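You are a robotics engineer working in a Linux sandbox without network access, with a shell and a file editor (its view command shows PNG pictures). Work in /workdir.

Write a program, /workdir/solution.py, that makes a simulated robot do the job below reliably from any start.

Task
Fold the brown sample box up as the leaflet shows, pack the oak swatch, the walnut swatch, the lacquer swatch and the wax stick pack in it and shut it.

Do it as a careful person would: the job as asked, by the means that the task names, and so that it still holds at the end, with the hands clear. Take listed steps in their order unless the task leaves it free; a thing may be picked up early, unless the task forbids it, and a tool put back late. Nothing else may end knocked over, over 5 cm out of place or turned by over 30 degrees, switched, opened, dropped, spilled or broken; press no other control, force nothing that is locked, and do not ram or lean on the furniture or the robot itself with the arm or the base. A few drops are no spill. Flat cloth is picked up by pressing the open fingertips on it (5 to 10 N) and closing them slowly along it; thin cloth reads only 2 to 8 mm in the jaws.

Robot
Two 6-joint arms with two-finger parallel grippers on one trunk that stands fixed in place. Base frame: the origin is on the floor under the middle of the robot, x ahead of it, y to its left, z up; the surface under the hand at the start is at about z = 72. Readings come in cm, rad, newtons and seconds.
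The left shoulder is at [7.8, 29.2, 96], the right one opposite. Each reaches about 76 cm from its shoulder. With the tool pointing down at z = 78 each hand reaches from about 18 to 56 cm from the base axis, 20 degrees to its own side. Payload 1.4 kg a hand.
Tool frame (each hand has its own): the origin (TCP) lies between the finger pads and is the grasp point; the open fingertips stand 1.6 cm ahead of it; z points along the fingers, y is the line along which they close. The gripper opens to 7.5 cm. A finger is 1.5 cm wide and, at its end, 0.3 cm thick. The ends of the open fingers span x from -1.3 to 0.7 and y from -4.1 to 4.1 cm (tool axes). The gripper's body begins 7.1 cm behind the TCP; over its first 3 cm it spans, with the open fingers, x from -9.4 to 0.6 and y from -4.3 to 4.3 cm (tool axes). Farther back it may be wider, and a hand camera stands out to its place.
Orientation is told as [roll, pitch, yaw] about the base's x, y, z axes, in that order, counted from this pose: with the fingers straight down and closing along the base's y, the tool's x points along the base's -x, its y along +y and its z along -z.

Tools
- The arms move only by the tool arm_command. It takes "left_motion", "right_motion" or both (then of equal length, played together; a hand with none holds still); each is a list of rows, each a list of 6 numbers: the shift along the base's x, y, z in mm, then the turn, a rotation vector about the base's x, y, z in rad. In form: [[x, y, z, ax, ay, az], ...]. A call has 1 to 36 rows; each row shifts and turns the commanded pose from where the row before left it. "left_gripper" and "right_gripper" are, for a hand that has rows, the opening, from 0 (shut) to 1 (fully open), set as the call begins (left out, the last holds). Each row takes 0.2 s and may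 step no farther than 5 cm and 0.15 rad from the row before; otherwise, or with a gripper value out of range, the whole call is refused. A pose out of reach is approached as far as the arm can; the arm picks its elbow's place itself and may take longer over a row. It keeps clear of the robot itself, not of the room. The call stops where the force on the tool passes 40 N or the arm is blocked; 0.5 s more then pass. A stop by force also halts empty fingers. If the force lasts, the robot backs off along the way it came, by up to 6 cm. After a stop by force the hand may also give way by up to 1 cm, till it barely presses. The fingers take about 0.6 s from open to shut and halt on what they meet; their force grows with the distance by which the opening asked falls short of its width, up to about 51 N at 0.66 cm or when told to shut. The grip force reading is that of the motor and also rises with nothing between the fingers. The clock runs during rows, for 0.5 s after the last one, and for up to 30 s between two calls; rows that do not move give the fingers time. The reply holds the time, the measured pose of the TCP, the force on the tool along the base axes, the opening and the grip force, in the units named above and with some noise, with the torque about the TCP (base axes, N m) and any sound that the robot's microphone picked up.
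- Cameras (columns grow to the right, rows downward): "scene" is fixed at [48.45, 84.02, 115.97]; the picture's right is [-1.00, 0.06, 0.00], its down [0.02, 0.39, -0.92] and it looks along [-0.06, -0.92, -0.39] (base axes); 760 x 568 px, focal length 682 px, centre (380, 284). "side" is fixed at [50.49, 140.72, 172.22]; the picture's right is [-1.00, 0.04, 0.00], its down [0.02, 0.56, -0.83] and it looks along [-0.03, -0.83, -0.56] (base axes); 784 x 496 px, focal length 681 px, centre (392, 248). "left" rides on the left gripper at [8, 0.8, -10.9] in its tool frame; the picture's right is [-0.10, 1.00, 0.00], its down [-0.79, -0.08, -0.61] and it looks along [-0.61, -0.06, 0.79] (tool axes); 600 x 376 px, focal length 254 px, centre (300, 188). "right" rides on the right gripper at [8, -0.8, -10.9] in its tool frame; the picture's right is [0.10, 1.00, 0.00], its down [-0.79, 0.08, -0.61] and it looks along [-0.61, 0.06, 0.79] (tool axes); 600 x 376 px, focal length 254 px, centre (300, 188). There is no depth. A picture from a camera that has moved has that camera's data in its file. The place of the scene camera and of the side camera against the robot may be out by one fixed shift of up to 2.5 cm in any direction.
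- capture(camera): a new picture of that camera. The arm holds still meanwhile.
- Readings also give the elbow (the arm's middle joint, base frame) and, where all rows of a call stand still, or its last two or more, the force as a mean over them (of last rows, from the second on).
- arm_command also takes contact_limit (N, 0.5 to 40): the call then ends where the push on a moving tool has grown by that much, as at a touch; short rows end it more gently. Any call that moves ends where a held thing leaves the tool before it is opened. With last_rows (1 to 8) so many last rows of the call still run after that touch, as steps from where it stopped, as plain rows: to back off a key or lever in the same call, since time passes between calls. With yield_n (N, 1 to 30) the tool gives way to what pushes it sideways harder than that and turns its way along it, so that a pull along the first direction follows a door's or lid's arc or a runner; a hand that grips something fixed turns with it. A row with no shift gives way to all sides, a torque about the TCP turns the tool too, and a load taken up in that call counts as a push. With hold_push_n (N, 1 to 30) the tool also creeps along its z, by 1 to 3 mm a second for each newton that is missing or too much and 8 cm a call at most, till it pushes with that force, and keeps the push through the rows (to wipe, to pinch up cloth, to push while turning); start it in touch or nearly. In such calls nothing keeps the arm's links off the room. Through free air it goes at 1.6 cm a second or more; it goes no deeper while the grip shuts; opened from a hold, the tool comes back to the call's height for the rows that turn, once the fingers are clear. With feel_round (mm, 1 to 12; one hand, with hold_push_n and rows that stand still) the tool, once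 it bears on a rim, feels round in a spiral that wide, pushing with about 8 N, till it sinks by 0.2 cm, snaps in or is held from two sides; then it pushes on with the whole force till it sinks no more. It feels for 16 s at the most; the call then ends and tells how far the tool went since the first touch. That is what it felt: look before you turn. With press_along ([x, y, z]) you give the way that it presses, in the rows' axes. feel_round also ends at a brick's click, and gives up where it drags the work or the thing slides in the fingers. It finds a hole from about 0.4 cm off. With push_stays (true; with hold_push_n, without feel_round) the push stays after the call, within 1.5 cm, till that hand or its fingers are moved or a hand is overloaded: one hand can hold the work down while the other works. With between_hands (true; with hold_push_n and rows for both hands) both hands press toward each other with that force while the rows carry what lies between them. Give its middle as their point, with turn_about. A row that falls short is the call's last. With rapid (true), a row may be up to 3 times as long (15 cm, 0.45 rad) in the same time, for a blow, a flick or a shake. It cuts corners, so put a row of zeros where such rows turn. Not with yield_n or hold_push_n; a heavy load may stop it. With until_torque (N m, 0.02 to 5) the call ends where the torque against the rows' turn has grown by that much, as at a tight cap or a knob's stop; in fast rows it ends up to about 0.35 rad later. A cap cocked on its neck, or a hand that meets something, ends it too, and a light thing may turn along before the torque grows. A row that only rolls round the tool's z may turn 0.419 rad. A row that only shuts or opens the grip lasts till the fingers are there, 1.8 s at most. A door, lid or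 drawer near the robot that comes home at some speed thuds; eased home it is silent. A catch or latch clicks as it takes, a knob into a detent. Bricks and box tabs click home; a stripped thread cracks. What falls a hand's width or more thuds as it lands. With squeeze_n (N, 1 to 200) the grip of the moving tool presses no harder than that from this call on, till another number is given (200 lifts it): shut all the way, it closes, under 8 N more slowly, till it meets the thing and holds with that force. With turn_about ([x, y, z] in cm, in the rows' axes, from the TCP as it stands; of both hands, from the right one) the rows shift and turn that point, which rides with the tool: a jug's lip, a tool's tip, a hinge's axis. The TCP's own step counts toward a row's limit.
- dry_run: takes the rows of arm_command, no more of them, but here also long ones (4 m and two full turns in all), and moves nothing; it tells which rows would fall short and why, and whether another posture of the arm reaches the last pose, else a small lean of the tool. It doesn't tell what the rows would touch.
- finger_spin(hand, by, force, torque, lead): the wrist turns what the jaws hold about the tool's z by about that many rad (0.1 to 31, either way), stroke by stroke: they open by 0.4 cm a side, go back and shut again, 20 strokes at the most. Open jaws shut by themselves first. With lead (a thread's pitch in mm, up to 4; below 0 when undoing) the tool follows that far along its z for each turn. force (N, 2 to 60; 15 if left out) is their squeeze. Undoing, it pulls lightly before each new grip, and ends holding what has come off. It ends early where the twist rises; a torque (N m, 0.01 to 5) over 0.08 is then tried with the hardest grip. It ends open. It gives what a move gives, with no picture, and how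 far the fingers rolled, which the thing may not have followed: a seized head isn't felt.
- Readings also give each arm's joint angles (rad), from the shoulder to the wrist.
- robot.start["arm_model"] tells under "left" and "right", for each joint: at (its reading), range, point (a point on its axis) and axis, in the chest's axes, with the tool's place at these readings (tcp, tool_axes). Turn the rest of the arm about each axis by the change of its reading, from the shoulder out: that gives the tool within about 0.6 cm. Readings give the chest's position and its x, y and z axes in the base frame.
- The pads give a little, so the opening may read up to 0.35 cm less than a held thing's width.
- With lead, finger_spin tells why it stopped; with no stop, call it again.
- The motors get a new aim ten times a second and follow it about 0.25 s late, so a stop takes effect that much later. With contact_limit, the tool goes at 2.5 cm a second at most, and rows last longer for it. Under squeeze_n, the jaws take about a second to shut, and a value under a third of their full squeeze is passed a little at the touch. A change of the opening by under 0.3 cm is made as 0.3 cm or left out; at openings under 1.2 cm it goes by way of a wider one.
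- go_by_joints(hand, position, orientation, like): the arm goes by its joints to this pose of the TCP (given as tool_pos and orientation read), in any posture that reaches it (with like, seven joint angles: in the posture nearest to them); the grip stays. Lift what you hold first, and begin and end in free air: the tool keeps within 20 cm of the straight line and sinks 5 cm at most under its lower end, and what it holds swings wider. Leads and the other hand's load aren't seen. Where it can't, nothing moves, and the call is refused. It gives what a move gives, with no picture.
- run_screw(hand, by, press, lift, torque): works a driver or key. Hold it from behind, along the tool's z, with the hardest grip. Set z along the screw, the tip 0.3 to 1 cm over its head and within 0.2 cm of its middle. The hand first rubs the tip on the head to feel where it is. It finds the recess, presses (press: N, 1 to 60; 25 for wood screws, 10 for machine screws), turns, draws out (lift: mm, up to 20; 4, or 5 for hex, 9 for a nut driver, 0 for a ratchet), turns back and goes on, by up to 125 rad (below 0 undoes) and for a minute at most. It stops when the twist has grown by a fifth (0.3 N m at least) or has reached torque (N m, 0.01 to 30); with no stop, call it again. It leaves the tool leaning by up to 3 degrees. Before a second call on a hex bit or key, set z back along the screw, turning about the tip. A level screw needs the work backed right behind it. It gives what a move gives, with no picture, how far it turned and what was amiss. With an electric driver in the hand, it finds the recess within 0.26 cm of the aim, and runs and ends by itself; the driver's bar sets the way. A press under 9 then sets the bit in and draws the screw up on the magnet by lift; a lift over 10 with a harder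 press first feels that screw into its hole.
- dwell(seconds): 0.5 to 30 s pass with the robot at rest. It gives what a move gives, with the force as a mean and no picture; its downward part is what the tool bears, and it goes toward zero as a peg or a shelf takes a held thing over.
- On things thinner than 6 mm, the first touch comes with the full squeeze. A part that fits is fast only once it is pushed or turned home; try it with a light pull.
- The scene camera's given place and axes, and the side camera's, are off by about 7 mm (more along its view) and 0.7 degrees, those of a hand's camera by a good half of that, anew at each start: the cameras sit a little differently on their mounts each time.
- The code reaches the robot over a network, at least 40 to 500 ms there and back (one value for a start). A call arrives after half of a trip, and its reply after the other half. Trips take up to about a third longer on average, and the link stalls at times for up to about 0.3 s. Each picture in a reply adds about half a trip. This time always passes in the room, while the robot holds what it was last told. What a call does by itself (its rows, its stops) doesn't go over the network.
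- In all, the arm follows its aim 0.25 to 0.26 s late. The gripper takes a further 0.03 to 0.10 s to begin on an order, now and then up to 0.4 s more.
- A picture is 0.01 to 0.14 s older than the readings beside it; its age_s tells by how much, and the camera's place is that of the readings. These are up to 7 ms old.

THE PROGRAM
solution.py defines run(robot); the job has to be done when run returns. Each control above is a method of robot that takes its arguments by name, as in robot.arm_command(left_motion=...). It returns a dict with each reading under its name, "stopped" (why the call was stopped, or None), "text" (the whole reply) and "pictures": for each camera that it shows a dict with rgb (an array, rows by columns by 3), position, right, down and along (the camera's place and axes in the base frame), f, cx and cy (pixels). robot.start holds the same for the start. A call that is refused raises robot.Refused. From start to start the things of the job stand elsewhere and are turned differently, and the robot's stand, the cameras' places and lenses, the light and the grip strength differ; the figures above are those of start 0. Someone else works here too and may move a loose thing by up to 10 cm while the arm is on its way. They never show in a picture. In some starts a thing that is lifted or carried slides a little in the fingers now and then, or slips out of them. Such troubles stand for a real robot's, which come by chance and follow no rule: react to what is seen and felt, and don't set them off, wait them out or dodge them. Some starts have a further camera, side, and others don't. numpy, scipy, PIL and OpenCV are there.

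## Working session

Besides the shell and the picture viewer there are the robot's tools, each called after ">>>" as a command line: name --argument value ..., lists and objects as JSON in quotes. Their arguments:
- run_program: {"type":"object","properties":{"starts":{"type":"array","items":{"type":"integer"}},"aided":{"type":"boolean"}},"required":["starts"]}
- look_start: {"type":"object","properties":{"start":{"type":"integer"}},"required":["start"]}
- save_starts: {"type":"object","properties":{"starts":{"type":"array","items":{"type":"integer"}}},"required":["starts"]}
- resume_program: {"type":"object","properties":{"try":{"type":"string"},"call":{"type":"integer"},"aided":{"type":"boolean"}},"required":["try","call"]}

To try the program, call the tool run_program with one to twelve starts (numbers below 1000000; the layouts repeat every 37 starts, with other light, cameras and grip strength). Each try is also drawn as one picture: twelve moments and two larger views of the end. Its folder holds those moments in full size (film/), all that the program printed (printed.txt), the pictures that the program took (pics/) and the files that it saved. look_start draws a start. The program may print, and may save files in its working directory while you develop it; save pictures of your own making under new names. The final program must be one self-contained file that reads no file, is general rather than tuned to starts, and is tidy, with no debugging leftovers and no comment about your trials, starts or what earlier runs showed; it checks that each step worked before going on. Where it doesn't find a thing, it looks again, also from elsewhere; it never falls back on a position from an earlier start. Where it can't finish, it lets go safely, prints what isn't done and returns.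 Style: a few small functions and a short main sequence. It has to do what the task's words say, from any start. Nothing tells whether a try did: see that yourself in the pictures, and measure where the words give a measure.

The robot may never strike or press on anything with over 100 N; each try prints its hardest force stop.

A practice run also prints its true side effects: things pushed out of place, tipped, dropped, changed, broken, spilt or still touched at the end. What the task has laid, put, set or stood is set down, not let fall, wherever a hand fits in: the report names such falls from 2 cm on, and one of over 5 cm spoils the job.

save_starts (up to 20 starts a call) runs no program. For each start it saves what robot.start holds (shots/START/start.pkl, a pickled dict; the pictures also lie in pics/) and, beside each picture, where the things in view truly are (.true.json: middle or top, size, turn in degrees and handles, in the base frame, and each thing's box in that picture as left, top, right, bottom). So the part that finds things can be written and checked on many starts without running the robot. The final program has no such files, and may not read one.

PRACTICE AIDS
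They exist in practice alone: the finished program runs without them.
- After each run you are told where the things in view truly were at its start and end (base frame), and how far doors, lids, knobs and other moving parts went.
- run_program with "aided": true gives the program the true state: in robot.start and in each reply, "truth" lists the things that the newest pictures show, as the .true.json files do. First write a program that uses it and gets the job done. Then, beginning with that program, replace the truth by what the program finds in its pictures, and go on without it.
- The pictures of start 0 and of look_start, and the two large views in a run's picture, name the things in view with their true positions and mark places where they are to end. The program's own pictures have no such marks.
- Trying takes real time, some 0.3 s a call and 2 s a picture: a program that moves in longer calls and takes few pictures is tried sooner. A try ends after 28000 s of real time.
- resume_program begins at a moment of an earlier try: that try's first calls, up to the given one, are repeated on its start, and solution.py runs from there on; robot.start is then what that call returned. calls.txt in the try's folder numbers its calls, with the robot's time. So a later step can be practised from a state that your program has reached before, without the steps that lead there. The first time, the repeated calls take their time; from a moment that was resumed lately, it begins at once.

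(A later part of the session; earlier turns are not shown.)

```bash
cd /workdir; cat src/d_kin.py src/e_cell.py
```

```text
# ---- The arms' shape and kinematics; tips and axes may be single poses or arrays of them ----

JOINTS = [0, 1, 3, 4, 5, 6]
STIFFNESS = vec(80, 80, 80, 10, 10, 10)
FINGER = np.array([(0, 0.6, 0.25), (1.6, 1.3, 0.5), (3, 2.5, 0.8), (4.7, 4, 1.5), (6.5, 7.3, 2.4), (8, 9.4, 2.55),
                   (10.5, 9.4, 2.55)])


@lru_cache(200)
def hand_points(width):
    """Points on the outside of the hand, in the tool's axes from the middle between the fingertips."""
    points = [(x, side * (width / 2 + thickness), -behind) for behind, flare, thickness in FINGER
              for x in np.linspace(-flare, 0.6, 2 + int(behind / 2)) for side in (1, -1)]
    points += [(x, y, z) for x in (-9.4, -4.4, 0.6) for y in (-4.3, 0, 4.3) for z in (-8.7, -11.7)]
    points += [2.8 * heading(turn) + vec(-4.45, 0, z) for turn in range(0, 360, 60) for z in (-14, -18, -22)]
    points += [(x, y, z) for x in (4, 7.8, 10.3) for y in (-1.8, 1.8) for z in (-12.3, -15)]
    return np.array(points)


def hand_meets(pose, width, points, margin=0.3):
    """Whether the hand, short of its very tips, meets the table or any of the points."""
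    own = hand_points(width)
    if (own[own[:, 2] < -2] @ pose[1][2]).min() + pose[0][2] < margin:
        return True
    x, y, z = ((points - pose[0]) @ pose[1]).T
    y, behind = np.abs(y), -z
    flare, thickness = (np.interp(behind, FINGER[:, 0], FINGER[:, i]) + margin for i in (1, 2))
    finger = (np.abs(behind - 5.5) < 5.5) & (x > -flare) & (x < 0.6 + margin) & (y > width / 2 - margin) & (y < width / 2 + thickness)
    palm = (np.abs(behind - 10.2) < 1.5 + margin) & (np.abs(x + 4.4) < 5 + margin) & (y < 4.3 + margin)
    wrist = (np.abs(behind - 20) < 9) & (np.hypot(x + 4.45, y) < 3 + margin)
    camera = (np.abs(behind - 13.6) < 1.4 + margin) & (np.abs(x - 5) < 5.3 + margin) & (y < 1.8 + margin)
    return (finger | palm | wrist | camera).any()


def gap(balls, others):
    """The least distance between two sets of balls (rows of x, y, z, radius)."""
    return (cdist(balls[:, :3], others[:, :3]) - balls[:, 3:] - others[:, 3]).min()


def trunk_gap(tip, axes, width):
    """How far the hand stays from the place, round the trunk's crossbar, that the arms refuse to enter."""
    x, z = (axes[..., i, :] @ hand_points(width).T + tip[..., i, None] for i in (0, 2))
    return np.maximum(x - 16.3, np.abs(z - 84) - 5.1).min(-1)


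class Kinematics:
    def __init__(self, start, hand):
        model, chest = start["arm_model"][hand], vec(*start["chest position"])
        self.zero = np.array(model["at"])[JOINTS]
        self.limits = np.array(model["range"])[JOINTS]
        self.points = np.array(model["point"])[JOINTS] + chest
        self.axes = unit(np.array(model["axis"])[JOINTS])
        self.tool = np.array(model["tool_axes"]).T
        self.tip = vec(*model["tcp"]) + chest + TIP * self.tool[:, 2]
        tip, axes, _, points = self.forward(np.zeros(6))
        wrist = vec(points[5, 0], *points[4, 1:])
        self.wrist = (wrist - tip) @ axes
        self.links = np.diff([*points[:4], wrist], axis=0)[:, ::2]
        self.mirror = vec(1, np.sign(self.axes[0, 2]), 1)

    def forward(self, joints):
        """The fingertip's place, the tool's axes, the Jacobian there, and points on the joints."""
        turn, shift, points, axes = np.eye(3), np.zeros(3), [], []
        for point, axis, change in zip(self.points, self.axes, joints - self.zero):
            points.append(turn @ point + shift)
            axes.append(turn @ axis)
            own = rot(axis * change)
            turn, shift = turn @ own, shift + turn @ (point - own @ point)
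        tip, points, axes = turn @ self.tip + shift, np.array(points), np.array(axes)
        return tip, turn @ self.tool, np.r_[np.cross(axes, tip - points).T, axes.T], points

    def inverse(self, tip, axes):
        shoulder, upper, fore, last = self.links
        wrist = (tip + axes @ self.wrist - self.points[0]) * self.mirror
        swing = np.arctan2(wrist[..., 1], wrist[..., 0])
        cos, sin = np.cos(swing), np.sin(swing)
        (x0, x1, x2), (z0, z1, z2) = ((cos * v[..., 0] + sin * v[..., 1], cos * v[..., 1] - sin * v[..., 0], v[..., 2])
                                      for v in (axes[..., 0] * self.mirror, axes[..., 2] * self.mirror))
        pitch, bend = np.arctan2(-z0, -z2) + np.pi, np.arccos(np.clip(z1, -1, 1))
        ahead, up = np.sin(pitch), np.cos(pitch)
        roll = np.arctan2(x1 * np.sin(bend) - z1 * (x0 * ahead + x2 * up), x0 * up - x2 * ahead)
        out = np.hypot(wrist[..., 0], wrist[..., 1]) - shoulder[0] - last[1] * ahead
        high = wrist[..., 2] - shoulder[1] - last[1] * up
        a, b = upper[1], np.hypot(*fore)
        knee = np.arccos(np.clip((out ** 2 + high ** 2 - a ** 2 - b ** 2) / (2 * a * b), -1, 1))
        lift = np.arctan2(out, high) - np.arctan2(b * np.sin(knee), a + b * np.cos(knee))
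        elbow = knee - np.arctan2(*fore)
        return np.stack([swing, lift, elbow, pitch - lift - elbow, bend, roll], -1)

    def spare(self, tip, axes, width):
        """How far (rad) a pose lies within the joints' ranges; below 0 if it is out of reach."""
        joints, (low, high) = self.inverse(tip, axes), self.limits.T
        return np.min([np.minimum(joints - low, high - joints).min(-1), (joints[..., 2] - 0.55) / 4,
                       trunk_gap(tip, axes, width) / 15], 0)

    def shape(self, tip, axes, width):
        """Balls that cover the hand, the wrist and the forearm."""
        _, _, jacobian, points = self.forward(self.inverse(tip, axes))
        hand = hand_points(width) @ axes.T + tip
        links = [*np.linspace(points[2], points[3], 7), points[4], points[4] - 2.5 * jacobian[3:, 4]]
        return np.r_[np.c_[hand, np.zeros(len(hand))], np.c_[links, np.full(len(links), 3.7)]]

    def pushing(self, tip, axes, force, lever=(0, 0, 0)):
        """The pose to command so that the soft joints push with this force (N), or as much of it as they bear."""
        joints = self.inverse(tip, axes)
        at, turned, jacobian, _ = self.forward(joints)
        torque = (jacobian[:3].T @ force + jacobian[3:].T @ np.cross(lever, force)) / 100
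        pushed, bent, _, _ = self.forward(joints + torque / STIFFNESS)
        excess = max(np.linalg.norm(pushed - at) / 11, np.linalg.norm(rotvec(bent @ turned.T)) / 0.34, 1)
        pushed, bent, _, _ = self.forward(joints + torque / STIFFNESS / excess)
        return tip + pushed - at, bent @ turned.T @ axes


# ---- The robot; poses are (fingertip, tool axes) in the box frame, whose z is 0 on the table ----

def stacked(path):
    return np.array([pose[0] for pose in path]), np.array([pose[1] for pose in path])


class Hand:
    def __init__(self, cell, name):
        self.cell, self.name = cell, name
        self.arm = Kinematics(cell.reply, name)
        self.offset, self.twist, self.lead = np.zeros(3), np.eye(3), np.zeros(3)
        self.command = self.read()
        tip, axes = self.command
        self.mount = camera_mount([cell.reply["pictures"][name]], (tip - TIP * axes[:, 2], axes))

    def reading(self, key):
        return np.array(self.cell.reply[f"{self.name}_{key}"])

    @property
    def width(self):
        return float(self.reading("gripper_width"))

    @property
    def force(self):
        return self.reading("contact_force") @ self.cell.turn

    def read(self):
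        axes = Rotation.from_euler("xyz", self.reading("orientation")).as_matrix() @ DOWN
        return self.reading("tool_pos") + TIP * axes[:, 2], axes

    def to_box(self, pose):
        return (pose[0] + self.offset - self.cell.origin) @ self.cell.turn, self.cell.turn.T @ self.twist @ pose[1]

    def to_base(self, pose):
        return pose[0] @ self.cell.turn.T + self.cell.origin - self.offset, self.twist.T @ self.cell.turn @ pose[1]

    @property
    def pose(self):
        return self.to_box(self.read())

    @property
    def aim(self):
        tip, axes = self.to_box(self.command)
        return tip - self.lead, axes

    def finger(self, toward):
        """Where the inner edge of the fingertip on that side is."""
        tip, axes = self.pose
        return tip + axes[:, 1] * np.sign(axes[:, 1] @ toward) * self.width / 2

    def toward_shoulder(self, spot):
        return unit(((self.arm.points[0] - self.cell.origin) @ self.cell.turn - spot) * vec(1, 1, 0))

    def follows(self, path, width=7.5):
        """How many of these poses, from the first on, the arm can take with a little to spare."""
        return int(np.cumprod(self.arm.spare(*self.to_base(stacked(path)), width + 0.6) > self.cell.margin).sum())

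    def reaches(self, path, width=7.5):
        return self.follows(path, width) == len(path)

    def room(self, path, width):
        """The room that the arm takes along these poses."""
        return np.concatenate([self.arm.shape(*self.to_base(pose), width) for pose in path])

    def pushing(self, pose, force, lever=(0, 0, 0)):
        turn = self.cell.turn
        return self.to_box(self.arm.pushing(*self.to_base(pose), turn @ force, turn @ vec(*lever)))

    def rows(self, path, step, turn):
        rows, (tip, axes) = [], self.command
        for pose in path:
            new_tip, new_axes = self.to_base((pose[0] + self.lead, pose[1]))
            shift = new_tip - tip - TIP * (new_axes[:, 2] - axes[:, 2])
            spin = rotvec(new_axes @ axes.T)
            count = int(max(1, np.ceil(np.linalg.norm(shift) / step), np.ceil(np.linalg.norm(spin) / turn)))
            rows += [np.r_[10 * shift, spin] / count] * count
            tip, axes = new_tip, new_axes
        return rows

    def follow(self, rows):
        tip, axes = self.command
        for row in rows:
            turned = rot(row[3:]) @ axes
            tip, axes = tip + row[:3] / 10 + TIP * (turned[:, 2] - axes[:, 2]), turned
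        self.command = tip, axes

    def move(self, path, width=None, **options):
        self.cell.move({self: path}, {} if width is None else {self: width}, **options)

    def trim(self, within=0.15):
        """In free air, bring the hand to where it is aimed, by leading the soft joints."""
        pose = self.aim
        for _ in range(4):
            miss = pose[0] - self.pose[0]
            if np.linalg.norm(miss) < within:
                break
            self.lead = np.clip(self.lead + miss, -1.5, 1.5)
            self.move([pose])
        note("  trim", self.cell.robot.n, self.lead, (pose[0] - self.pose[0]), np.degrees(rotvec(pose[1] @ self.pose[1].T)).round(1))  # dev

    def swing(self, joints, width=None):
        """Go through free air to these joint angles."""
        self.lead = np.zeros(3)
        start = self.arm.inverse(*self.command)
        count = int(np.abs(joints - start).max() / 0.11) + 1
        path = [self.to_box(self.arm.forward(start + (joints - start) * (k + 1) / count)[:2]) for k in range(count)]
        self.move(path, width, step=4.5, turn=0.145)
        tip, axes = self.read()
        if np.linalg.norm(tip - self.command[0]) > 2 or np.linalg.norm(rotvec(axes @ self.command[1].T)) > 0.1:
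            note("resync", self.name, tip - self.command[0])  # dev
            self.command = tip, axes

    def travel(self, pose, width=None):
        if self.arm.spare(*self.to_base(pose), self.width if width is None else width) < -0.02:
            raise Failed(f"the {self.name} hand cannot reach {np.round(pose[0])}")
        self.swing(self.arm.inverse(*self.to_base(pose)), width)

    def back_off(self, distance, width=None):
        """Draw the fingers back along themselves, without any push."""
        tip, axes = self.pose
        with suppress(Failed):
            self.move([(tip, axes), (tip - distance * axes[:, 2], axes)], width)

    def park(self):
        side = 1 if self.name == "left" else -1
        tip = vec(27, 33 * side, 98)
        if np.linalg.norm(self.command[0] - tip) > 3:
            self.swing(self.arm.inverse(tip, DOWN))

    def view(self):
        """A picture of the hand's camera, placed in the box frame."""
        view = View(self.cell.robot.capture(camera=self.name)["pictures"][self.name])
        tip, axes = self.pose
        view.eye, view.axes = tip + axes @ (self.mount[0] - TIP * Z), axes @ self.mount[1]
        return view

    def look(self, slid=0.0, **unsure):
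        """Measure where the hand is against the box, and the hinges named (each with how unsure it is, in degrees).

        slid tells how far (cm) the box may have slid. Returns the share of each panel's edges that was found.
        """
        cell, view, (tip, axes) = self.cell, self.view(), self.pose
        cheat(cell, unsure)  # dev
        before = dict(cell.angles), view.eye, view.axes  # dev
        spread = vec(0.5 + slid, 0.5 + slid, 0.5, 2, 2, 3 + 2 * slid)
        fit_view(view, cell.angles, tip, spread, {}, (24, 16, 10, 6), [name for name in unsure if unsure[name] > 5])
        for name in unsure:
            if unsure[name] > 5:
                scan_hinge(view, cell.angles, [name], unsure[name])
        counts = fit_view(view, cell.angles, tip, spread / 2, dict.fromkeys(unsure, 6), (8, 6, 4, 3))
        seen_axes = view.axes @ self.mount[1].T
        seen = view.eye - seen_axes @ (self.mount[0] - TIP * Z)
        share = slid ** 2 / (slid ** 2 + 0.3 ** 2)
        anchor = cell.origin + cell.turn @ tip
        cell.turn = cell.turn @ rot(-share * rotvec(seen_axes @ axes.T)[2] * Z)
        cell.origin = anchor - cell.turn @ (tip + share * (seen - tip) * vec(1, 1, 0))
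        read_tip, read_axes = self.read()
        self.offset, self.twist = cell.origin + cell.turn @ seen - read_tip, cell.turn @ seen_axes @ read_axes.T
        looked(self, view, before, slid, unsure, counts)  # dev
        return {name: good / max(total, 4) for name, (good, total) in counts.items()}


class Cell:
    def __init__(self, robot):
        self.robot, self.reply = robot, robot.start
        self.origin, self.turn = vec(0, 0, 72), np.eye(3)
        self.angles, self.margin = dict.fromkeys(HINGES, 0.0), 0.04
        self.left, self.right = Hand(self, "left"), Hand(self, "right")

    @property
    def yaw(self):
        return np.degrees(np.arctan2(self.turn[1, 0], self.turn[0, 0]))

    def other(self, hand):
        return self.left if hand is self.right else self.right

    def move(self, paths, widths, step=2.5, turn=0.12, settle=0, **options):
        """Move the hands through their poses; the widths are in cm."""
        rows = {hand: hand.rows(path, step, turn) for hand, path in paths.items()}
        count = max(max(map(len, rows.values())) + settle, 1)
        options.update({hand.name + "_gripper": min(max(width / 7.5, 0), 1) for hand, width in widths.items()})
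        for start in range(0, count, 36):
            part = {hand: (own + [np.zeros(6)] * count)[start:min(start + 36, count)] for hand, own in rows.items()}
            motions = {hand.name + "_motion": [row.tolist() for row in own] for hand, own in part.items()}
            self.reply = self.robot.arm_command(**motions, **options)
            for hand, own in part.items():
                hand.follow(own)
            if self.reply["stopped"] or "out of reach" in self.reply["text"]:
                for hand in part:
                    if self.reply["stopped"] or hand.name + " hand out of reach" in self.reply["text"]:
                        hand.command = hand.read()
                raise Failed(self.reply["stopped"] or "a pose was out of reach")
```

```bash
cd /workdir; cat src/f_fold.py; cat dev/hooks.py
```

```text
# ---- Ways to work on the card ----

LOW = 42
WORK_PLACES = [((x, y), yaw) for x, y, yaw in product((34, 37, 40), (-9, -13, -17, -21), (-150, -160, -170, -180, -190))
               if x < 34 + (-142 - yaw) / 3]
UPRIGHT = (90, 75, 105, 60, 120, 48, 132)
TILTS = (0, 15, -15, 30, -30, 42, -42, 52, -52)


def arrange(cell, plans, what):
    """Plan a step, by the first of the ways to plan it that works out; if need be, slide the box to where it does."""
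    for attempt, plan in product(range(3), plans):
        found, here = plan(), (cell.origin, cell.turn, cell.margin)
        if found:
            return found
        for spot, yaw in sorted(WORK_PLACES, key=lambda place: np.linalg.norm(place[0] - cell.origin[:2]) + abs(wrap(place[1] - cell.yaw)) / 4):
            cell.origin, cell.turn, cell.margin = vec(*spot, here[0][2]), turn_z(yaw), 0.1
            found = plan()
            cell.origin, cell.turn, cell.margin = here
            if found:
                note("--- arrange", what, spot, yaw)  # dev
                steer(cell, spot, yaw)
                found = plan()
                break
        if found:
            return found
    raise Failed(f"the hands cannot reach the {what}")


class Flap:
    """A panel's hinge as it lies now: a point on it, the way out when flat, the way up, and the way along."""

    def __init__(self, angles, name):
        turn, shift = panel_frames({**angles, name: 0})[name]
        _, point, out, outline = PANELS[name]
        self.point, self.out, self.up = turn @ point + shift, turn @ out, turn @ Z
        self.along = turn @ np.abs(np.cross(Z, out))
        self.length = ((outline - point[:2]) @ out[:2]).max()
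        self.upright = abs(self.along[2]) > 0.5
        self.along *= np.sign(self.along[2]) if self.upright else 1
        self.now = angles[name]
        self.low = self.now < LOW and not self.upright and self.point[2] < 1
        self.taken = float(np.clip(self.now + 33, 48, 62)) if self.low else self.now

    def way(self, angle):
        return np.cos(np.radians(angle)) * self.out + np.sin(np.radians(angle)) * self.up

    def at(self, angle, radius, along=0.0, inward=0.0):
        return self.point + radius * self.way(angle) + along * self.along + inward * self.way(angle + 90)

    def angle(self, point):
        return np.degrees(np.arctan2((point - self.point) @ self.up, (point - self.point) @ self.out))

    def axes(self, angle, tilt, side):
        """Tool axes in the flap's plane, tilted along the hinge; side tells toward which end the camera looks."""
        cos, sin, way = np.cos(np.radians(tilt)), np.sin(np.radians(tilt)), self.way(angle)
        return tool_axes(cos * way + sin * self.along, side * (cos * self.along - sin * way))

    def grip(self, angle, along, tilt, side):
        """The pose that holds the flap by its faces."""
        return self.at(angle, 0.62 * self.length, along), self.axes(angle, tilt, side)

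    def grips(self, angles, *how):
        tip, axes = self.grip(0, *how)
        turns = Rotation.from_rotvec(np.outer(angles, np.cross(self.out, self.up)), degrees=True).as_matrix()
        return list(zip(turns @ (tip - self.point) + self.point, turns @ axes))


def finger_pose(tip, axes, width, toward):
    """The pose that puts the fingertip on that side at a place."""
    return tip - width / 2 * axes[:, 1] * np.sign(axes[:, 1] @ toward), axes


def resting(most):
    """The angle to which a crease springs back."""
    return max(0.6 * (most - 17), most - 62)


def pinch_path(hand, flap, along, side):
    """Poses that roll the open hand about its inner fingertip, which presses on the card next to a flap."""
    pivot, path = flap.at(0, flap.length - 7.0, along, CARD / 2), []
    for lean, width, lift, press in ((-3.5, 7.5, 1.2, 0), (-3.5, 7.5, -0.3, 0), (-3.5, 7.5, 0, 26), (-3.5, 7.0, 0, 26),
                                     (3, 6.9, 0, 26), (12, 6.8, 0, 25), (20, 6.5, 0, 23), (27, 6.1, 0, 21), (33, 5.6, 0, 19)):
        pose = finger_pose(pivot + lift * Z, flap.axes(90 + lean, 0, side), width + 0.3, -flap.out)
        path.append(hand.pushing(pose, -press * Z, pivot - pose[0]) if press and hand.reaches([pose]) else pose)
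    return path


def pinch_lift(cell, name, places):
    """Crease a flat flap so that its edge stays off the table."""
    flap, ways = Flap(cell.angles, name), list(product((cell.right, cell.left), places, (1, -1)))
    hand, along, side = arrange(cell, [lambda: next((way for way in ways if way[0].reaches(pinch_path(way[0], flap, *way[1:]))), None)], name)
    note("--- pinch", name, hand.name, along, side)  # dev
    cell.other(hand).park()
    tip, axes = pinch_path(hand, flap, along, side)[0]
    hand.travel((tip + 5 * Z, axes), 7.5)
    hand.look(slid=0.4, **{name: 4})
    path = pinch_path(hand, flap, along, side)
    hand.move(path[:1])
    hand.trim()
    hand.move(path[1:3], step=1.2, settle=1)
    with suppress(Failed):
        hand.move(path[3:4], 0, squeeze_n=12, settle=6)
        where(hand, "shut", name)  # dev
        hand.move(path[4:], turn=0.06, settle=1)
    where(hand, "rolled", name)  # dev
    hand.move([hand.pushing(hand.pose, -8 * Z)], 7.5, settle=1)
    hand.move([(tip + 0.5 * Z - flap.out, flap.axes(105, 0, side)), (tip + 5 * Z, axes)])
    cell.angles[name] += 10
    hand.look(slid=1.2, **{name: 10})


def holding_path(hand, spot, lean, swing, turn, press=16):
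    toward = turn_z(swing) @ hand.toward_shoulder(spot)
    pose = spot, tool_axes(leaning(toward, lean), turn_z(turn) @ toward)
    return [(spot + 7 * Z, pose[1]), (spot + 1.2 * Z, pose[1]), pose, hand.pushing(pose, -press * Z) if press and hand.reaches([pose], 0) else pose]


def hold_beside(holder, spots, room):
    """A way to press on the card at one of the spots, clear of the room that the other arm takes."""
    card = card_points(holder.cell.angles)
    for (lean, swing), spot, turn in product(((12, 0), (26, 0), (30, 35), (30, -35), (38, 0)), spots, (0, 45, -45, 85, -85)):
        hold = vec(*spot, CARD), lean, swing, turn
        pose = holding_path(holder, *hold, 0)[2]
        if gap(holder.room([pose], 0), room) > 2 and not hand_meets(pose, 0, card[card[:, 2] > 0.8], 0.6):
            path = holding_path(holder, *hold)
            if holder.reaches(path, 0) and gap(holder.room(path[3:], 0), room) > 2:
                return hold


def hold_down(holder, hold):
    holder.cell.other(holder).park()
    holder.travel(holding_path(holder, *hold)[0], 0)
    holder.look(slid=0.3)
    holder.move(holding_path(holder, *hold)[1:], step=1.5, settle=1)
    where(holder, "holding", "-")  # dev


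def approach(flap, along, tilt, side):
    """Poses that bring the fingers, 3 cm open, round a flap's edge; under a low flap, one slides along the table."""
    tip, axes = flap.grip(flap.taken, along, tilt, side)
    if not flap.low:
        return [(tip - back * axes[:, 2], axes) for back in (5.5, 3, 0)]
    edge, low = flap.at(flap.now, flap.length, along), 0.2 + 0.45 * abs(np.sin(np.radians(tilt)))
    under = edge - flap.way(flap.taken) * (edge[2] - low) / flap.way(flap.taken)[2]
    outside = edge + 0.7 * flap.out + (low - edge[2]) * Z
    path = [finger_pose(spot, axes, 3, flap.out) for spot in (outside + 4 * Z, outside + 0.6 * Z, outside, under)]
    return path + [(under - 0.3 * Z, axes)]


def rolls(cell, name, least, goal, places, tilts):
    """The ways to turn a flap in one grip, the best first: how far, with which hand, and how."""
    flap, found = Flap(cell.angles, name), []
    angles = np.linspace(flap.taken, goal, 25)
    card = card_points(cell.angles, np.array(NAMES)[CARRIED[name]])
    needed = np.sum([angle < least or resting(angle) < flap.now + 3 for angle in angles])
    for tilt, along, side in product(tilts, places, (-1, 1)):
        path = flap.grips(angles, along, tilt, side)
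        for hand in (cell.right, cell.left):
            count = hand.follows(path, 0.3)
            if count > needed and hand.reaches(approach(flap, along, tilt, side), 3):
                count = next((k for k in range(count) if hand_meets(path[k], 0.3, card)), count)
                if count > needed:
                    score = angles[count - 1] - 12 * (abs(along) > 7) - 0.5 * tilts.index(tilt)
                    found.append((score, angles[count - 1], hand, (along, tilt, side)))
    return [way[1:] for way in sorted(found, key=lambda way: -way[0])]


def take_flap(hand, name, *how):
    """Grip a flap by its faces. Returns the angle at which it is held."""
    cell = hand.cell
    hand.travel(approach(Flap(cell.angles, name), *how)[0], 3)
    hand.look(slid=0.4, **{name: 4})
    flap = Flap(cell.angles, name)
    path = approach(flap, *how)
    hand.move(path[1:2])
    hand.trim()
    hand.move(path[2:4], step=0.7 if flap.low else 1.2, settle=1)
    where(hand, "around", name)  # dev
    hand.move(path[-1:], 0, squeeze_n=200, settle=4)
    where(hand, "gripped", name)  # dev
    if hand.width < 0.1:
        raise Failed(f"the fingers missed the {name}")
    return flap.taken


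def let_go(hand, slid=1.2, **unsure):
    hand.move([hand.aim], 3, settle=1)
    hand.back_off(5.5)
    hand.look(slid, **unsure)


def plan_roll(cell, name, least, goal, places, tilts, spots):
    flap = Flap(cell.angles, name)
    for limit, hand, how in rolls(cell, name, least, goal, places, tilts)[:6]:
        if not spots:
            return limit, hand, how, None
        path = flap.grips(np.linspace(flap.taken, limit, 8), *how)
        hold = hold_beside(cell.other(hand), spots, hand.room(path + approach(flap, *how)[:1], 3))
        if hold:
            return limit, hand, how, hold


def roll_flap(cell, name, goal, places, tilts=TILTS, spots=()):
    """Grip a flap by its faces and turn it toward the goal; the other hand holds the box at one of the spots, if any."""
    flap = Flap(cell.angles, name)
    limit, hand, how, hold = arrange(cell, [partial(plan_roll, cell, name, least, goal, places, tilts, spots) for least in (goal - 10, 0)], name)
    note("--- roll", name, limit, hand.name, *how, *(hold or ()))  # dev
    hold_down(cell.other(hand), hold) if hold else cell.other(hand).park()
    try:
        start = take_flap(hand, name, *how)
        path = flap.grips(np.linspace(start, limit, 9), *how)
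        hand.move(path if hold else [hand.pushing(pose, -3 * Z) for pose in path], turn=0.07, settle=2)
        where(hand, "rolled", name, PANELS[name][0])  # dev
        rest = cell.angles[name] = resting(limit)
        hand.move(flap.grips(np.linspace(limit, max(rest + 6, start), 5), *how), turn=0.09)
    except Failed:
        let_go(hand, 2.5, **{name: 30})
    else:
        let_go(hand, 0.3 if hold else 1.2, **{name: 12})
    if hold:
        hand.park()
        cell.other(hand).back_off(7)


def fold_flap(cell, name, places, enough=80):
    """Turn a flap that lies on the table past upright until it stays up by itself."""
    for attempt in range(10):
        if cell.angles[name] > enough:
            return
        if cell.angles[name] < (19 if attempt < 2 else 11):
            pinch_lift(cell, name, [along for along in places if abs(along) < 7])
        else:
            roll_flap(cell, name, 155, places)
    raise Failed(f"the {name} does not stay up")


def ear_spots(name):
    ear = PANELS[name][1][:2]
    return sorted((spot for spot in product((-5, 0, 5), (-10, -5, 0, 5, 10)) if np.linalg.norm(spot - ear) > 12.5),
                  key=lambda spot: abs(spot[1]) > 7)


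def fold_ear(cell, name):
    spots = ear_spots(name)
    for _ in range(4):
        if cell.angles[name] > 70:
            return
        roll_flap(cell, name, 150, (0.0,), UPRIGHT, spots)


def steer(cell, spot, yaw):
    """Slide the box to a place and heading, by a raised side."""
    for _ in range(4):
        shift, swing = (vec(*spot, cell.origin[2]) - cell.origin) @ cell.turn, wrap(yaw - cell.yaw)
        if np.linalg.norm(shift) < 1.5 and abs(swing) < 4:
            return
        shares, best = np.linspace(0, 1, 11), (0, None)
        for tilt, name, hand, along, side in product(TILTS, ("sideR", "sideL"), (cell.right, cell.left), (3, -3, 6, -6), (-1, 1)):
            flap, angle = Flap(cell.angles, name), cell.angles[name]
            if angle > LOW and hand.reaches(approach(flap, along, tilt, side), 3):
                tip, axes = flap.grip(angle, along, tilt, side)
                path = [(turn_z(share * swing) @ tip + share * shift, turn_z(share * swing) @ axes) for share in shares]
                count = hand.follows(path, 3)
                if count > best[0] and not hand_meets(path[0], 3, card_points(cell.angles, [name])):
                    best = count, hand, name, path[:count], (along, tilt, side)
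        if best[0] < 3:
            raise Failed("the box cannot be moved to where both hands reach it")
        count, hand, name, path, how = best
        note("--- steer", name, hand.name, count, *how)  # dev
        cell.other(hand).park()
        take_flap(hand, name, *how)
        tip, axes = hand.aim
        hand.move([(turn_z(share * swing) @ tip + share * shift, turn_z(share * swing) @ axes) for share in shares[:count]],
                  step=1.2, turn=0.05, settle=1)
        cell.origin = cell.origin + cell.turn @ shift * shares[count - 1]
        cell.turn = cell.turn @ turn_z(swing * shares[count - 1])
        where(hand, "steered", name)  # dev
        let_go(hand)




ROLL_OVER = ((0, 62, 0, 0), (20, 85, 2.4, 0), (45, 95, 2.6, -0.7), (65, 105, 2.8, -2.5), (76, 116, 2.5, -4.5), (83, 130, 1, -7),
             (86, 142, 0, -8))


def roll_over_path(hand, along, tilt, side, pushed=True):
    """Poses in which one fingertip, on the back of the inner wall, brings the front wall up and the inner wall over."""
    angles, path = hand.cell.angles, []
    axes = Flap(angles, "front").axes(85, tilt, side)
    for front, inner, inward, up in ROLL_OVER:
        turn, shift = panel_frames({**angles, "front": front, "inner": inner})["inner"]
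        spot = turn @ vec(along, -15.9, 0) + shift - (0 if path else 1.3 * Y)
        pose = finger_pose(spot, axes, 4.5, Y)
        path.append(hand.pushing(pose, vec(0, inward, up), spot - pose[0]) if pushed else pose)
    return path + [(vec(along, -7.3, 2.0), Flap(angles, "front").axes(90, tilt, side))]


def plan_roll_over(cell):
    for tilt, hand, side in product(TILTS[:7], (cell.left, cell.right), (1, -1)):
        path = roll_over_path(hand, 0, tilt, side, False)
        if hand.reaches(path, 4.2) and hand.reaches(roll_over_path(hand, 0, tilt, side), 4.2):
            hold = hold_beside(cell.other(hand), list(product((0, 5, -5), (4, 1))), hand.room(path, 4.2))
            if hold:
                return hand, (0, tilt, side), hold


def roll_over(cell):
    hand, how, hold = arrange(cell, [partial(plan_roll_over, cell)], "front wall")
    note("--- roll over", hand.name, *how, *hold)  # dev
    hold_down(cell.other(hand), hold)
    tip, axes = roll_over_path(hand, *how)[0]
    hand.travel((tip + 5 * Z, axes), 4.2)
    hand.look(inner=4, front=4)
    path = roll_over_path(hand, *how)
    hand.move(path[:1])
    hand.trim(0.25)
    for pose in path[1:-1]:
        hand.move([pose], step=0.8)
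        where(hand, "over")  # dev
    hand.move(path[-1:], 0, step=0.4, squeeze_n=200, settle=3)
    where(hand, "shut")  # dev
    cell.angles.update(front=90, inner=180)
    let_go(hand, 0.3)
    where(hand, "free")  # dev
    hand.park()
    cell.other(hand).back_off(7)
import pickle, os, time
LOG = open('log.txt', 'w')
TRUTH = {}
SHORT = {'right side':'sideR','left side':'sideL','right front ear':'fearR','left front ear':'fearL','right back ear':'bearR','left back ear':'bearL',
         'front wall':'front','wall top':'top','inner wall':'inner','back wall':'back','lid':'lid','lid flap':'tuck','right lid wing':'wingR','left lid wing':'wingL'}
def fmt(x):
    if isinstance(x,(np.ndarray,float)): return str(np.round(x,2).tolist()).replace(' ','')
    return x
def note(*a):
    print(*map(fmt,a),file=LOG,flush=True)
class Spy:
    """wraps the robot: counts calls, keeps truth, logs odd text"""
    def __init__(s,robot): s.r=robot; s.start=robot.start; s.Refused=robot.Refused; s.n=0; s.take(robot.start); s.hist=[]
    def take(s,r):
        for l in r['text'].split('\n'):
            if l.strip() and not l.startswith(('t:','left_','right_','chest','taken','left joints','right joints','stopped in','stops so')): note('TXT',s.n,l[:260])
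        for t in r.get('truth',[]):
            n=t['name'].replace('brown sample box ',''); TRUTH[SHORT.get(n,n.replace('brown sample ',''))]=dict(t,call=s.n)
        return r
    def __getattr__(s,name):
        f=getattr(s.r,name)
        def call(**kw):
            r=f(**kw); s.n+=1; s.take(r)
            if r.get('stopped'): note('STOP',s.n,r['stopped'])
            s.hist.append((s.n,name,kw,{k:v for k,v in r.items() if k not in('pictures','truth')}))
            return r
        return call
def true_angles(fresh=None):
    a={k:t['now'] for k,t in TRUTH.items() if k in NAMES and (fresh is None or t['call']>=fresh)}
    if 'inner' in a: a['inner']+=a.get('top',a['inner'])
    elif 'top' in a: a['inner']=2*a['top']
    return a
def angs(d): return ' '.join('%s=%.0f'%(k,v) for k,v in d.items() if abs(v)>1.5 and (k[:4]!='bear' or len(d)<3))
def box_error(cell):
    b=TRUTH.get('box')
    if not b: return ''
    t=TRUTH.get('inside')
    c=vec(*b['centre'])
    return 'boxerr %s %.1f%s'%(fmt(((c-cell.origin)@cell.turn)[:2].round(1)),wrap(b['yaw']-np.degrees(np.arctan2(cell.turn[1,0],cell.turn[0,0]))),' tilt %s'%b['tilt'] if b.get('tilt') else '')
LOOKS=[]
def looked(hand,view,before,slid,unsure,counts):
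    c=hand.cell; ta=true_angles()
    note('look',c.robot.n,hand.name[0],np.sum(list(counts.values()),0),'off',hand.offset.round(1),np.degrees(rotvec(hand.twist)).round(1),box_error(c),*['%s %.0f/%s'%(k,c.angles[k],'%.0f'%ta[k] if k in ta else '?') for k in unsure])
    LOOKS.append(dict(n=c.robot.n,hand=hand.name,rgb=view.rgb,f=view.f,centre=view.centre,eye=view.eye,axes=view.axes,before=before,tip=hand.pose[0],slid=slid,unsure=unsure,angles=dict(c.angles),truth=ta)); cheat(c,unsure)
CHEAT=True
def cheat(cell,unsure):
    if CHEAT: cell.angles.update(true_angles(cell.robot.n))
def where(hand,tag='',*names):
    c=hand.cell; ta=true_angles(c.robot.n)
    note(' ',tag,c.robot.n,hand.name[0],'tip',hand.pose[0].round(1),'w',hand.width,'g',round(float(hand.reading('grasp_force'))),'F',hand.force.round().astype(int),angs({k:v for k,v in ta.items() if not names or k in names}),box_error(c))
def truebox(cell):
    b=TRUTH['box']; cell.origin=vec(*b['centre'][:2],72); cell.turn=turn_z(b['yaw'])
def checkpoint(cell,tag,**extra):
    r=cell.robot; cell.robot=None; rep=cell.reply; cell.reply=None
    state=dict(cell={k:v for k,v in vars(cell).items() if k not in HANDS},hands={h:{k:(vars(v) if k=='arm' else v) for k,v in vars(getattr(cell,h)).items() if k!='cell'} for h in HANDS},
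               reply={k:v for k,v in rep.items() if k!='pictures'},truth=dict(TRUTH),n=r.n,extra=extra)
    pickle.dump(state,open('cp_%s.pkl'%tag,'wb')); cell.robot=r; cell.reply=rep
    note('CHECKPOINT',tag,'call',r.n)
def restore(robot,blob):
    import base64,zlib
    st=pickle.loads(zlib.decompress(base64.b64decode(blob))); cell=Cell.__new__(Cell); cell.margin=.04; vars(cell).update(st['cell']); TRUTH.update(st['truth'])
    cell.robot=robot; cell.reply=st['reply']; robot.n=st['n']
    for h in HANDS:
        hand=Hand.__new__(Hand); vars(hand).update(st['hands'][h]); arm=Kinematics.__new__(Kinematics); vars(arm).update(hand.arm); hand.arm=arm; hand.cell=cell; setattr(cell,h,hand)
    cell.extra=st['extra']
    return cell
def run(robot):
    import traceback
    robot=Spy(robot)
    try: job(robot)
    except Exception: note(traceback.format_exc()[-900:])
    note('END',angs(true_angles()))
    pickle.dump(LOOKS,open('looks.pkl','wb')); pickle.dump(robot.hist,open('hist.pkl','wb'))
```

>>> resume_program --try "033_start17" --call 295 --aided true

```text
start 17: the program ran to its end; ended at 633 s after 52 calls; force stops 0; side effects: samples is still touched; picture: runs/034_start17/film.png
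truly, at the start (base frame, cm): brown sample box middle [38.3, -12.4, 72.1], turned -134.0 degrees; oak swatch middle [55.4, 20.8, 72.9], turned 96.0 degrees; brown sample box inside top [38.4, -12.6, 72.3], turned -134.0 degrees; walnut swatch middle [44.4, 15.7, 72.9], turned 167.0 degrees; lacquer swatch middle [75.2, 20.5, 72.9], turned 99.0 degrees; wax stick pack middle [66.4, 8.3, 72.9], turned 107.0 degrees; brown sample box front wall middle [31.1, -5.4, 72.1], turned to -0.0 degrees (shut 90.0, open 0.0); brown sample box wall top middle [29.2, -3.6, 72.1], turned to -0.0 degrees (shut 90.0, open 0.0); brown sample box right front ear middle [23.3, -13.2, 72.1], turned to -0.0 degrees (shut 90.0, open 0.0); brown sample box right side middle [30.6, -20.3, 72.1], turned to 0.0 degrees (shut 90.0, open 0.0); brown sample box inner wall middle [27.3, -1.7, 72.1], turned to 0.0 degrees (shut 90.0, open 0.0); brown sample box left front ear middle [38.6, 2.6, 72.1], turned to -0.0 degrees (shut 90.0, open 0.0); brown sample box left side middle [46.0, -4.5, 72.1], turned to 0.0 degrees (shut 90.0, open 0.0); brown sample box back wall middle [45.5, -19.4, 72.1], turned to -0.0 degrees (shut 90.0, open 0.0); brown sample box right back ear middle [37.8, -27.3, 72.1], turned to 0.0 degrees (shut 90.0, open 0.0); brown sample box left back ear middle [53.1, -11.5, 72.1], turned to 0.0 degrees (shut 90.0, open 0.0)
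truly, at the end (base frame, cm): brown sample box middle [39.6, -21.7, 72.1], turned -173.0 degrees; oak swatch middle [55.4, 20.8, 72.9], turned 96.0 degrees; brown sample box inside top [39.6, -21.9, 72.3], turned -173.0 degrees; walnut swatch middle [44.4, 15.7, 72.9], turned 167.0 degrees; lacquer swatch middle [75.2, 20.5, 72.9], turned 99.0 degrees; wax stick pack middle [66.4, 8.3, 72.9], turned 107.0 degrees; brown sample box front wall middle [38.4, -11.7, 72.1], turned to -0.0 degrees (shut 90.0, open 0.0); brown sample box left back ear middle [47.0, -28.9, 74.9], turned to 75.9 degrees (shut 90.0, open 0.0); brown sample box wall top middle [38.1, -9.1, 72.2], turned to 12.1 degrees (shut 90.0, open 0.0); brown sample box inner wall middle [38.0, -8.1, 74.5], turned to 60.7 degrees (shut 90.0, open 0.0); brown sample box right front ear middle [32.1, -14.1, 75.1], turned to 67.0 degrees (shut 90.0, open 0.0); brown sample box left side middle [48.6, -20.7, 74.5], turned to 79.1 degrees (shut 90.0, open 0.0); brown sample box left front ear middle [44.9, -12.9, 75.0], turned to 74.2 degrees (shut 90.0, open 0.0); brown sample box back wall middle [40.7, -31.7, 72.1], turned to 0.0 degrees (shut 90.0, open 0.0); brown sample box right back ear middle [33.8, -30.3, 75.0], turned to 76.9 degrees (shut 90.0, open 0.0); brown sample box right side middle [30.4, -22.8, 74.5], turned to 76.8 degrees (shut 90.0, open 0.0)
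truly, parts that move: brown sample box front wall turns from 90 (shut) to 0 (open) degrees: -0 at the start, -0.1 to 0.4 on the way, -0 at the end; brown sample box wall top turns from 90 (shut) to 0 (open) degrees: -0 at the start, -0 to 27.3 on the way, 12.1 at the end; brown sample box right front ear turns from 90 (shut) to 0 (open) degrees: -0 at the start, -0 to 147.2 on the way, 67 at the end; brown sample box right side turns from 90 (shut) to 0 (open) degrees: 0 at the start, 0 to 79.6 on the way, 76.8 at the end; brown sample box inner wall turns from 90 (shut) to 0 (open) degrees: 0 at the start, -0.1 to 117.6 on the way, 60.7 at the end; brown sample box left front ear turns from 90 (shut) to 0 (open) degrees: -0 at the start, -6.5 to 141.4 on the way, 74.2 at the end; brown sample box left side turns from 90 (shut) to 0 (open) degrees: 0 at the start, 0 to 79.3 on the way, 79.1 at the end; brown sample box back wall turns from 90 (shut) to 0 (open) degrees: -0 at the start, -0.2 to 0.2 on the way, 0 at the end
```

```bash
cd /workdir; dev/log 90
```

```text
--- pinch inner right 4.7 1
look 297 r [121,145] off [-0.3,0.7,-0.3] [0.6,2.2,-0.0] boxerr [0.9,1.5] -3.1 inner -0/0
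  shut 301 r tip [4.9,-14.9,-0.2] w 6.85 g 14 F [0,1,25]  boxerr [0.9,1.4] -3.1
  rolled 302 r tip [4.8,-13.1,0.6] w 3.78 g 0 F [-3,-1,13] inner=7 boxerr [0.8,1.7] -3.1
look 305 r [102,115] off [-0.3,0.7,-0.3] [0.6,2.1,-0.0] boxerr [0.9,1.6] -3.5 inner 7/7
--- pinch inner right 4.7 1
look 307 r [103,115] off [-0.3,0.7,-0.4] [0.5,2.3,-0.0] boxerr [0.9,1.6] -3.4 inner 7/7
  shut 311 r tip [5.0,-14.9,-0.3] w 6.81 g 12 F [-1,0,26] inner=7 boxerr [0.9,1.4] -3.4
  rolled 312 r tip [4.9,-13.7,1.0] w 4.9 g 10 F [-2,-5,14] inner=40 boxerr [0.8,2.4] -3.4
look 315 r [104,114] off [-0.3,0.7,-0.4] [0.6,2.2,-0.1] boxerr [1.0,1.8] -3.8 inner 13/12
--- arrange inner (40, -21) -170
--- steer sideR right 11 3 0 -1
look 317 r [99,133] off [0.2,0.9,-0.2] [2.0,1.8,0.3] boxerr [0.2,1.6] -3.2 sideR 80/78
  around 319 r tip [9.5,3.1,2.9] w 2.98 g 0 F [1,0,0] sideR=78 boxerr [0.2,1.6] -3.2
  gripped 320 r tip [9.3,3.1,2.9] w 0.23 g 53 F [0,-1,0] sideR=78 boxerr [0.3,1.6] -3.2
  steered 321 r tip [9.3,3.1,2.9] w 0.23 g 53 F [-1,0,0] sideR=77 boxerr [-0.1,1.3] -2.4
look 324 r [105,134] off [0.2,0.9,0.0] [2.7,0.7,0.3] boxerr [-0.1,1.3] -3.4
--- roll inner 146.68 right 0 15 1
look 326 r [122,142] off [-0.3,0.6,-0.8] [1.5,0.6,0.1] boxerr [1.0,1.6] -3.8 inner 12/12
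  around 328 r tip [0.0,-16.6,1.3] w 3.01 g 0 F [0,-4,2] inner=12 boxerr [1.0,1.6] -3.8
  gripped 329 r tip [0.2,-16.2,1.9] w 0.36 g 53 F [1,0,5] inner=25 boxerr [1.4,2.2] -3.8
  rolled 330 r tip [-0.2,-10.1,1.4] w 0.2 g 53 F [0,1,2] top=25 inner=143 boxerr [0.4,0.8] -4.8
look 334 r [120,152] off [-0.3,0.6,-0.6] [1.7,1.4,0.1] boxerr [0.7,1.3] -2.7 inner 72/74
CHECKPOINT inner call 334
--- roll over left 0 30 1 [-5.0,4.0,0.3] 12 0 0
look 336 r [101,161] off [-0.1,1.2,-0.2] [2.8,0.1,0.1] boxerr [0.4,0.8] -2.7
  holding 337 r tip [-4.6,3.9,-0.0] w 0.0 g 41 F [-1,1,16]  boxerr [0.4,0.8] -2.7
look 339 l [72,135] off [-1.1,-0.6,-0.4] [-2.0,-3.3,4.4] boxerr [0.4,0.8] -2.7 inner 73/74 front 0/0
  over 341 l tip [-0.2,-12.3,5.5] w 4.2 g 0 F [0,-1,1] sideL=79 sideR=77 fearL=74 fearR=77 top=13 inner=74 boxerr [0.4,0.8] -2.7
  over 342 l tip [0.0,-9.2,6.4] w 4.2 g 0 F [1,-3,0] sideL=79 sideR=77 fearL=74 fearR=77 top=13 inner=74 boxerr [0.4,0.8] -2.7
  over 343 l tip [0.4,-7.5,5.1] w 4.2 g 0 F [1,-4,0] sideL=79 sideR=77 fearL=74 fearR=77 top=13 inner=74 boxerr [0.4,0.8] -2.7
  over 344 l tip [1.0,-7.5,3.1] w 4.2 g 0 F [1,-2,0] sideL=79 sideR=77 fearL=74 fearR=77 top=13 inner=74 boxerr [0.4,0.8] -2.7
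  over 345 l tip [1.4,-9.3,0.6] w 4.2 g 0 F [-1,2,1] sideL=79 sideR=77 fearL=74 fearR=77 top=13 inner=74 boxerr [0.4,0.8] -2.7
  over 346 l tip [1.6,-9.6,0.3] w 4.2 g 0 F [0,2,4] sideL=79 sideR=77 fearL=74 fearR=77 top=12 inner=73 boxerr [0.4,0.8] -2.7
TXT 347 left hand out of reach, approached as far as the arm can: row 10 (row 10: the arm would meet the other arm; short by 0.4 cm and 0.0 rad)
Traceback (most recent call last):
  File "solution.py", line 1066, in run
    try: job(robot)
  File "solution.py", line 1073, in job
    roll_over(cell); checkpoint(cell,'front')
  File "solution.py", line 990, in roll_over
    hand.move(path[-1:], 0, step=0.4, squeeze_n=200, settle=3)
  File "solution.py", line 562, in move
    self.cell.move({self: path}, {} if width is None else {self: width}, **options)
  File "solution.py", line 666, in move
    raise Failed(self.reply["stopped"] or "a pose was out of reach")
<run_path>.Failed: a pose was out of reach

END sideL=79 sideR=77 fearL=74 fearR=67 top=12 inner=73
```

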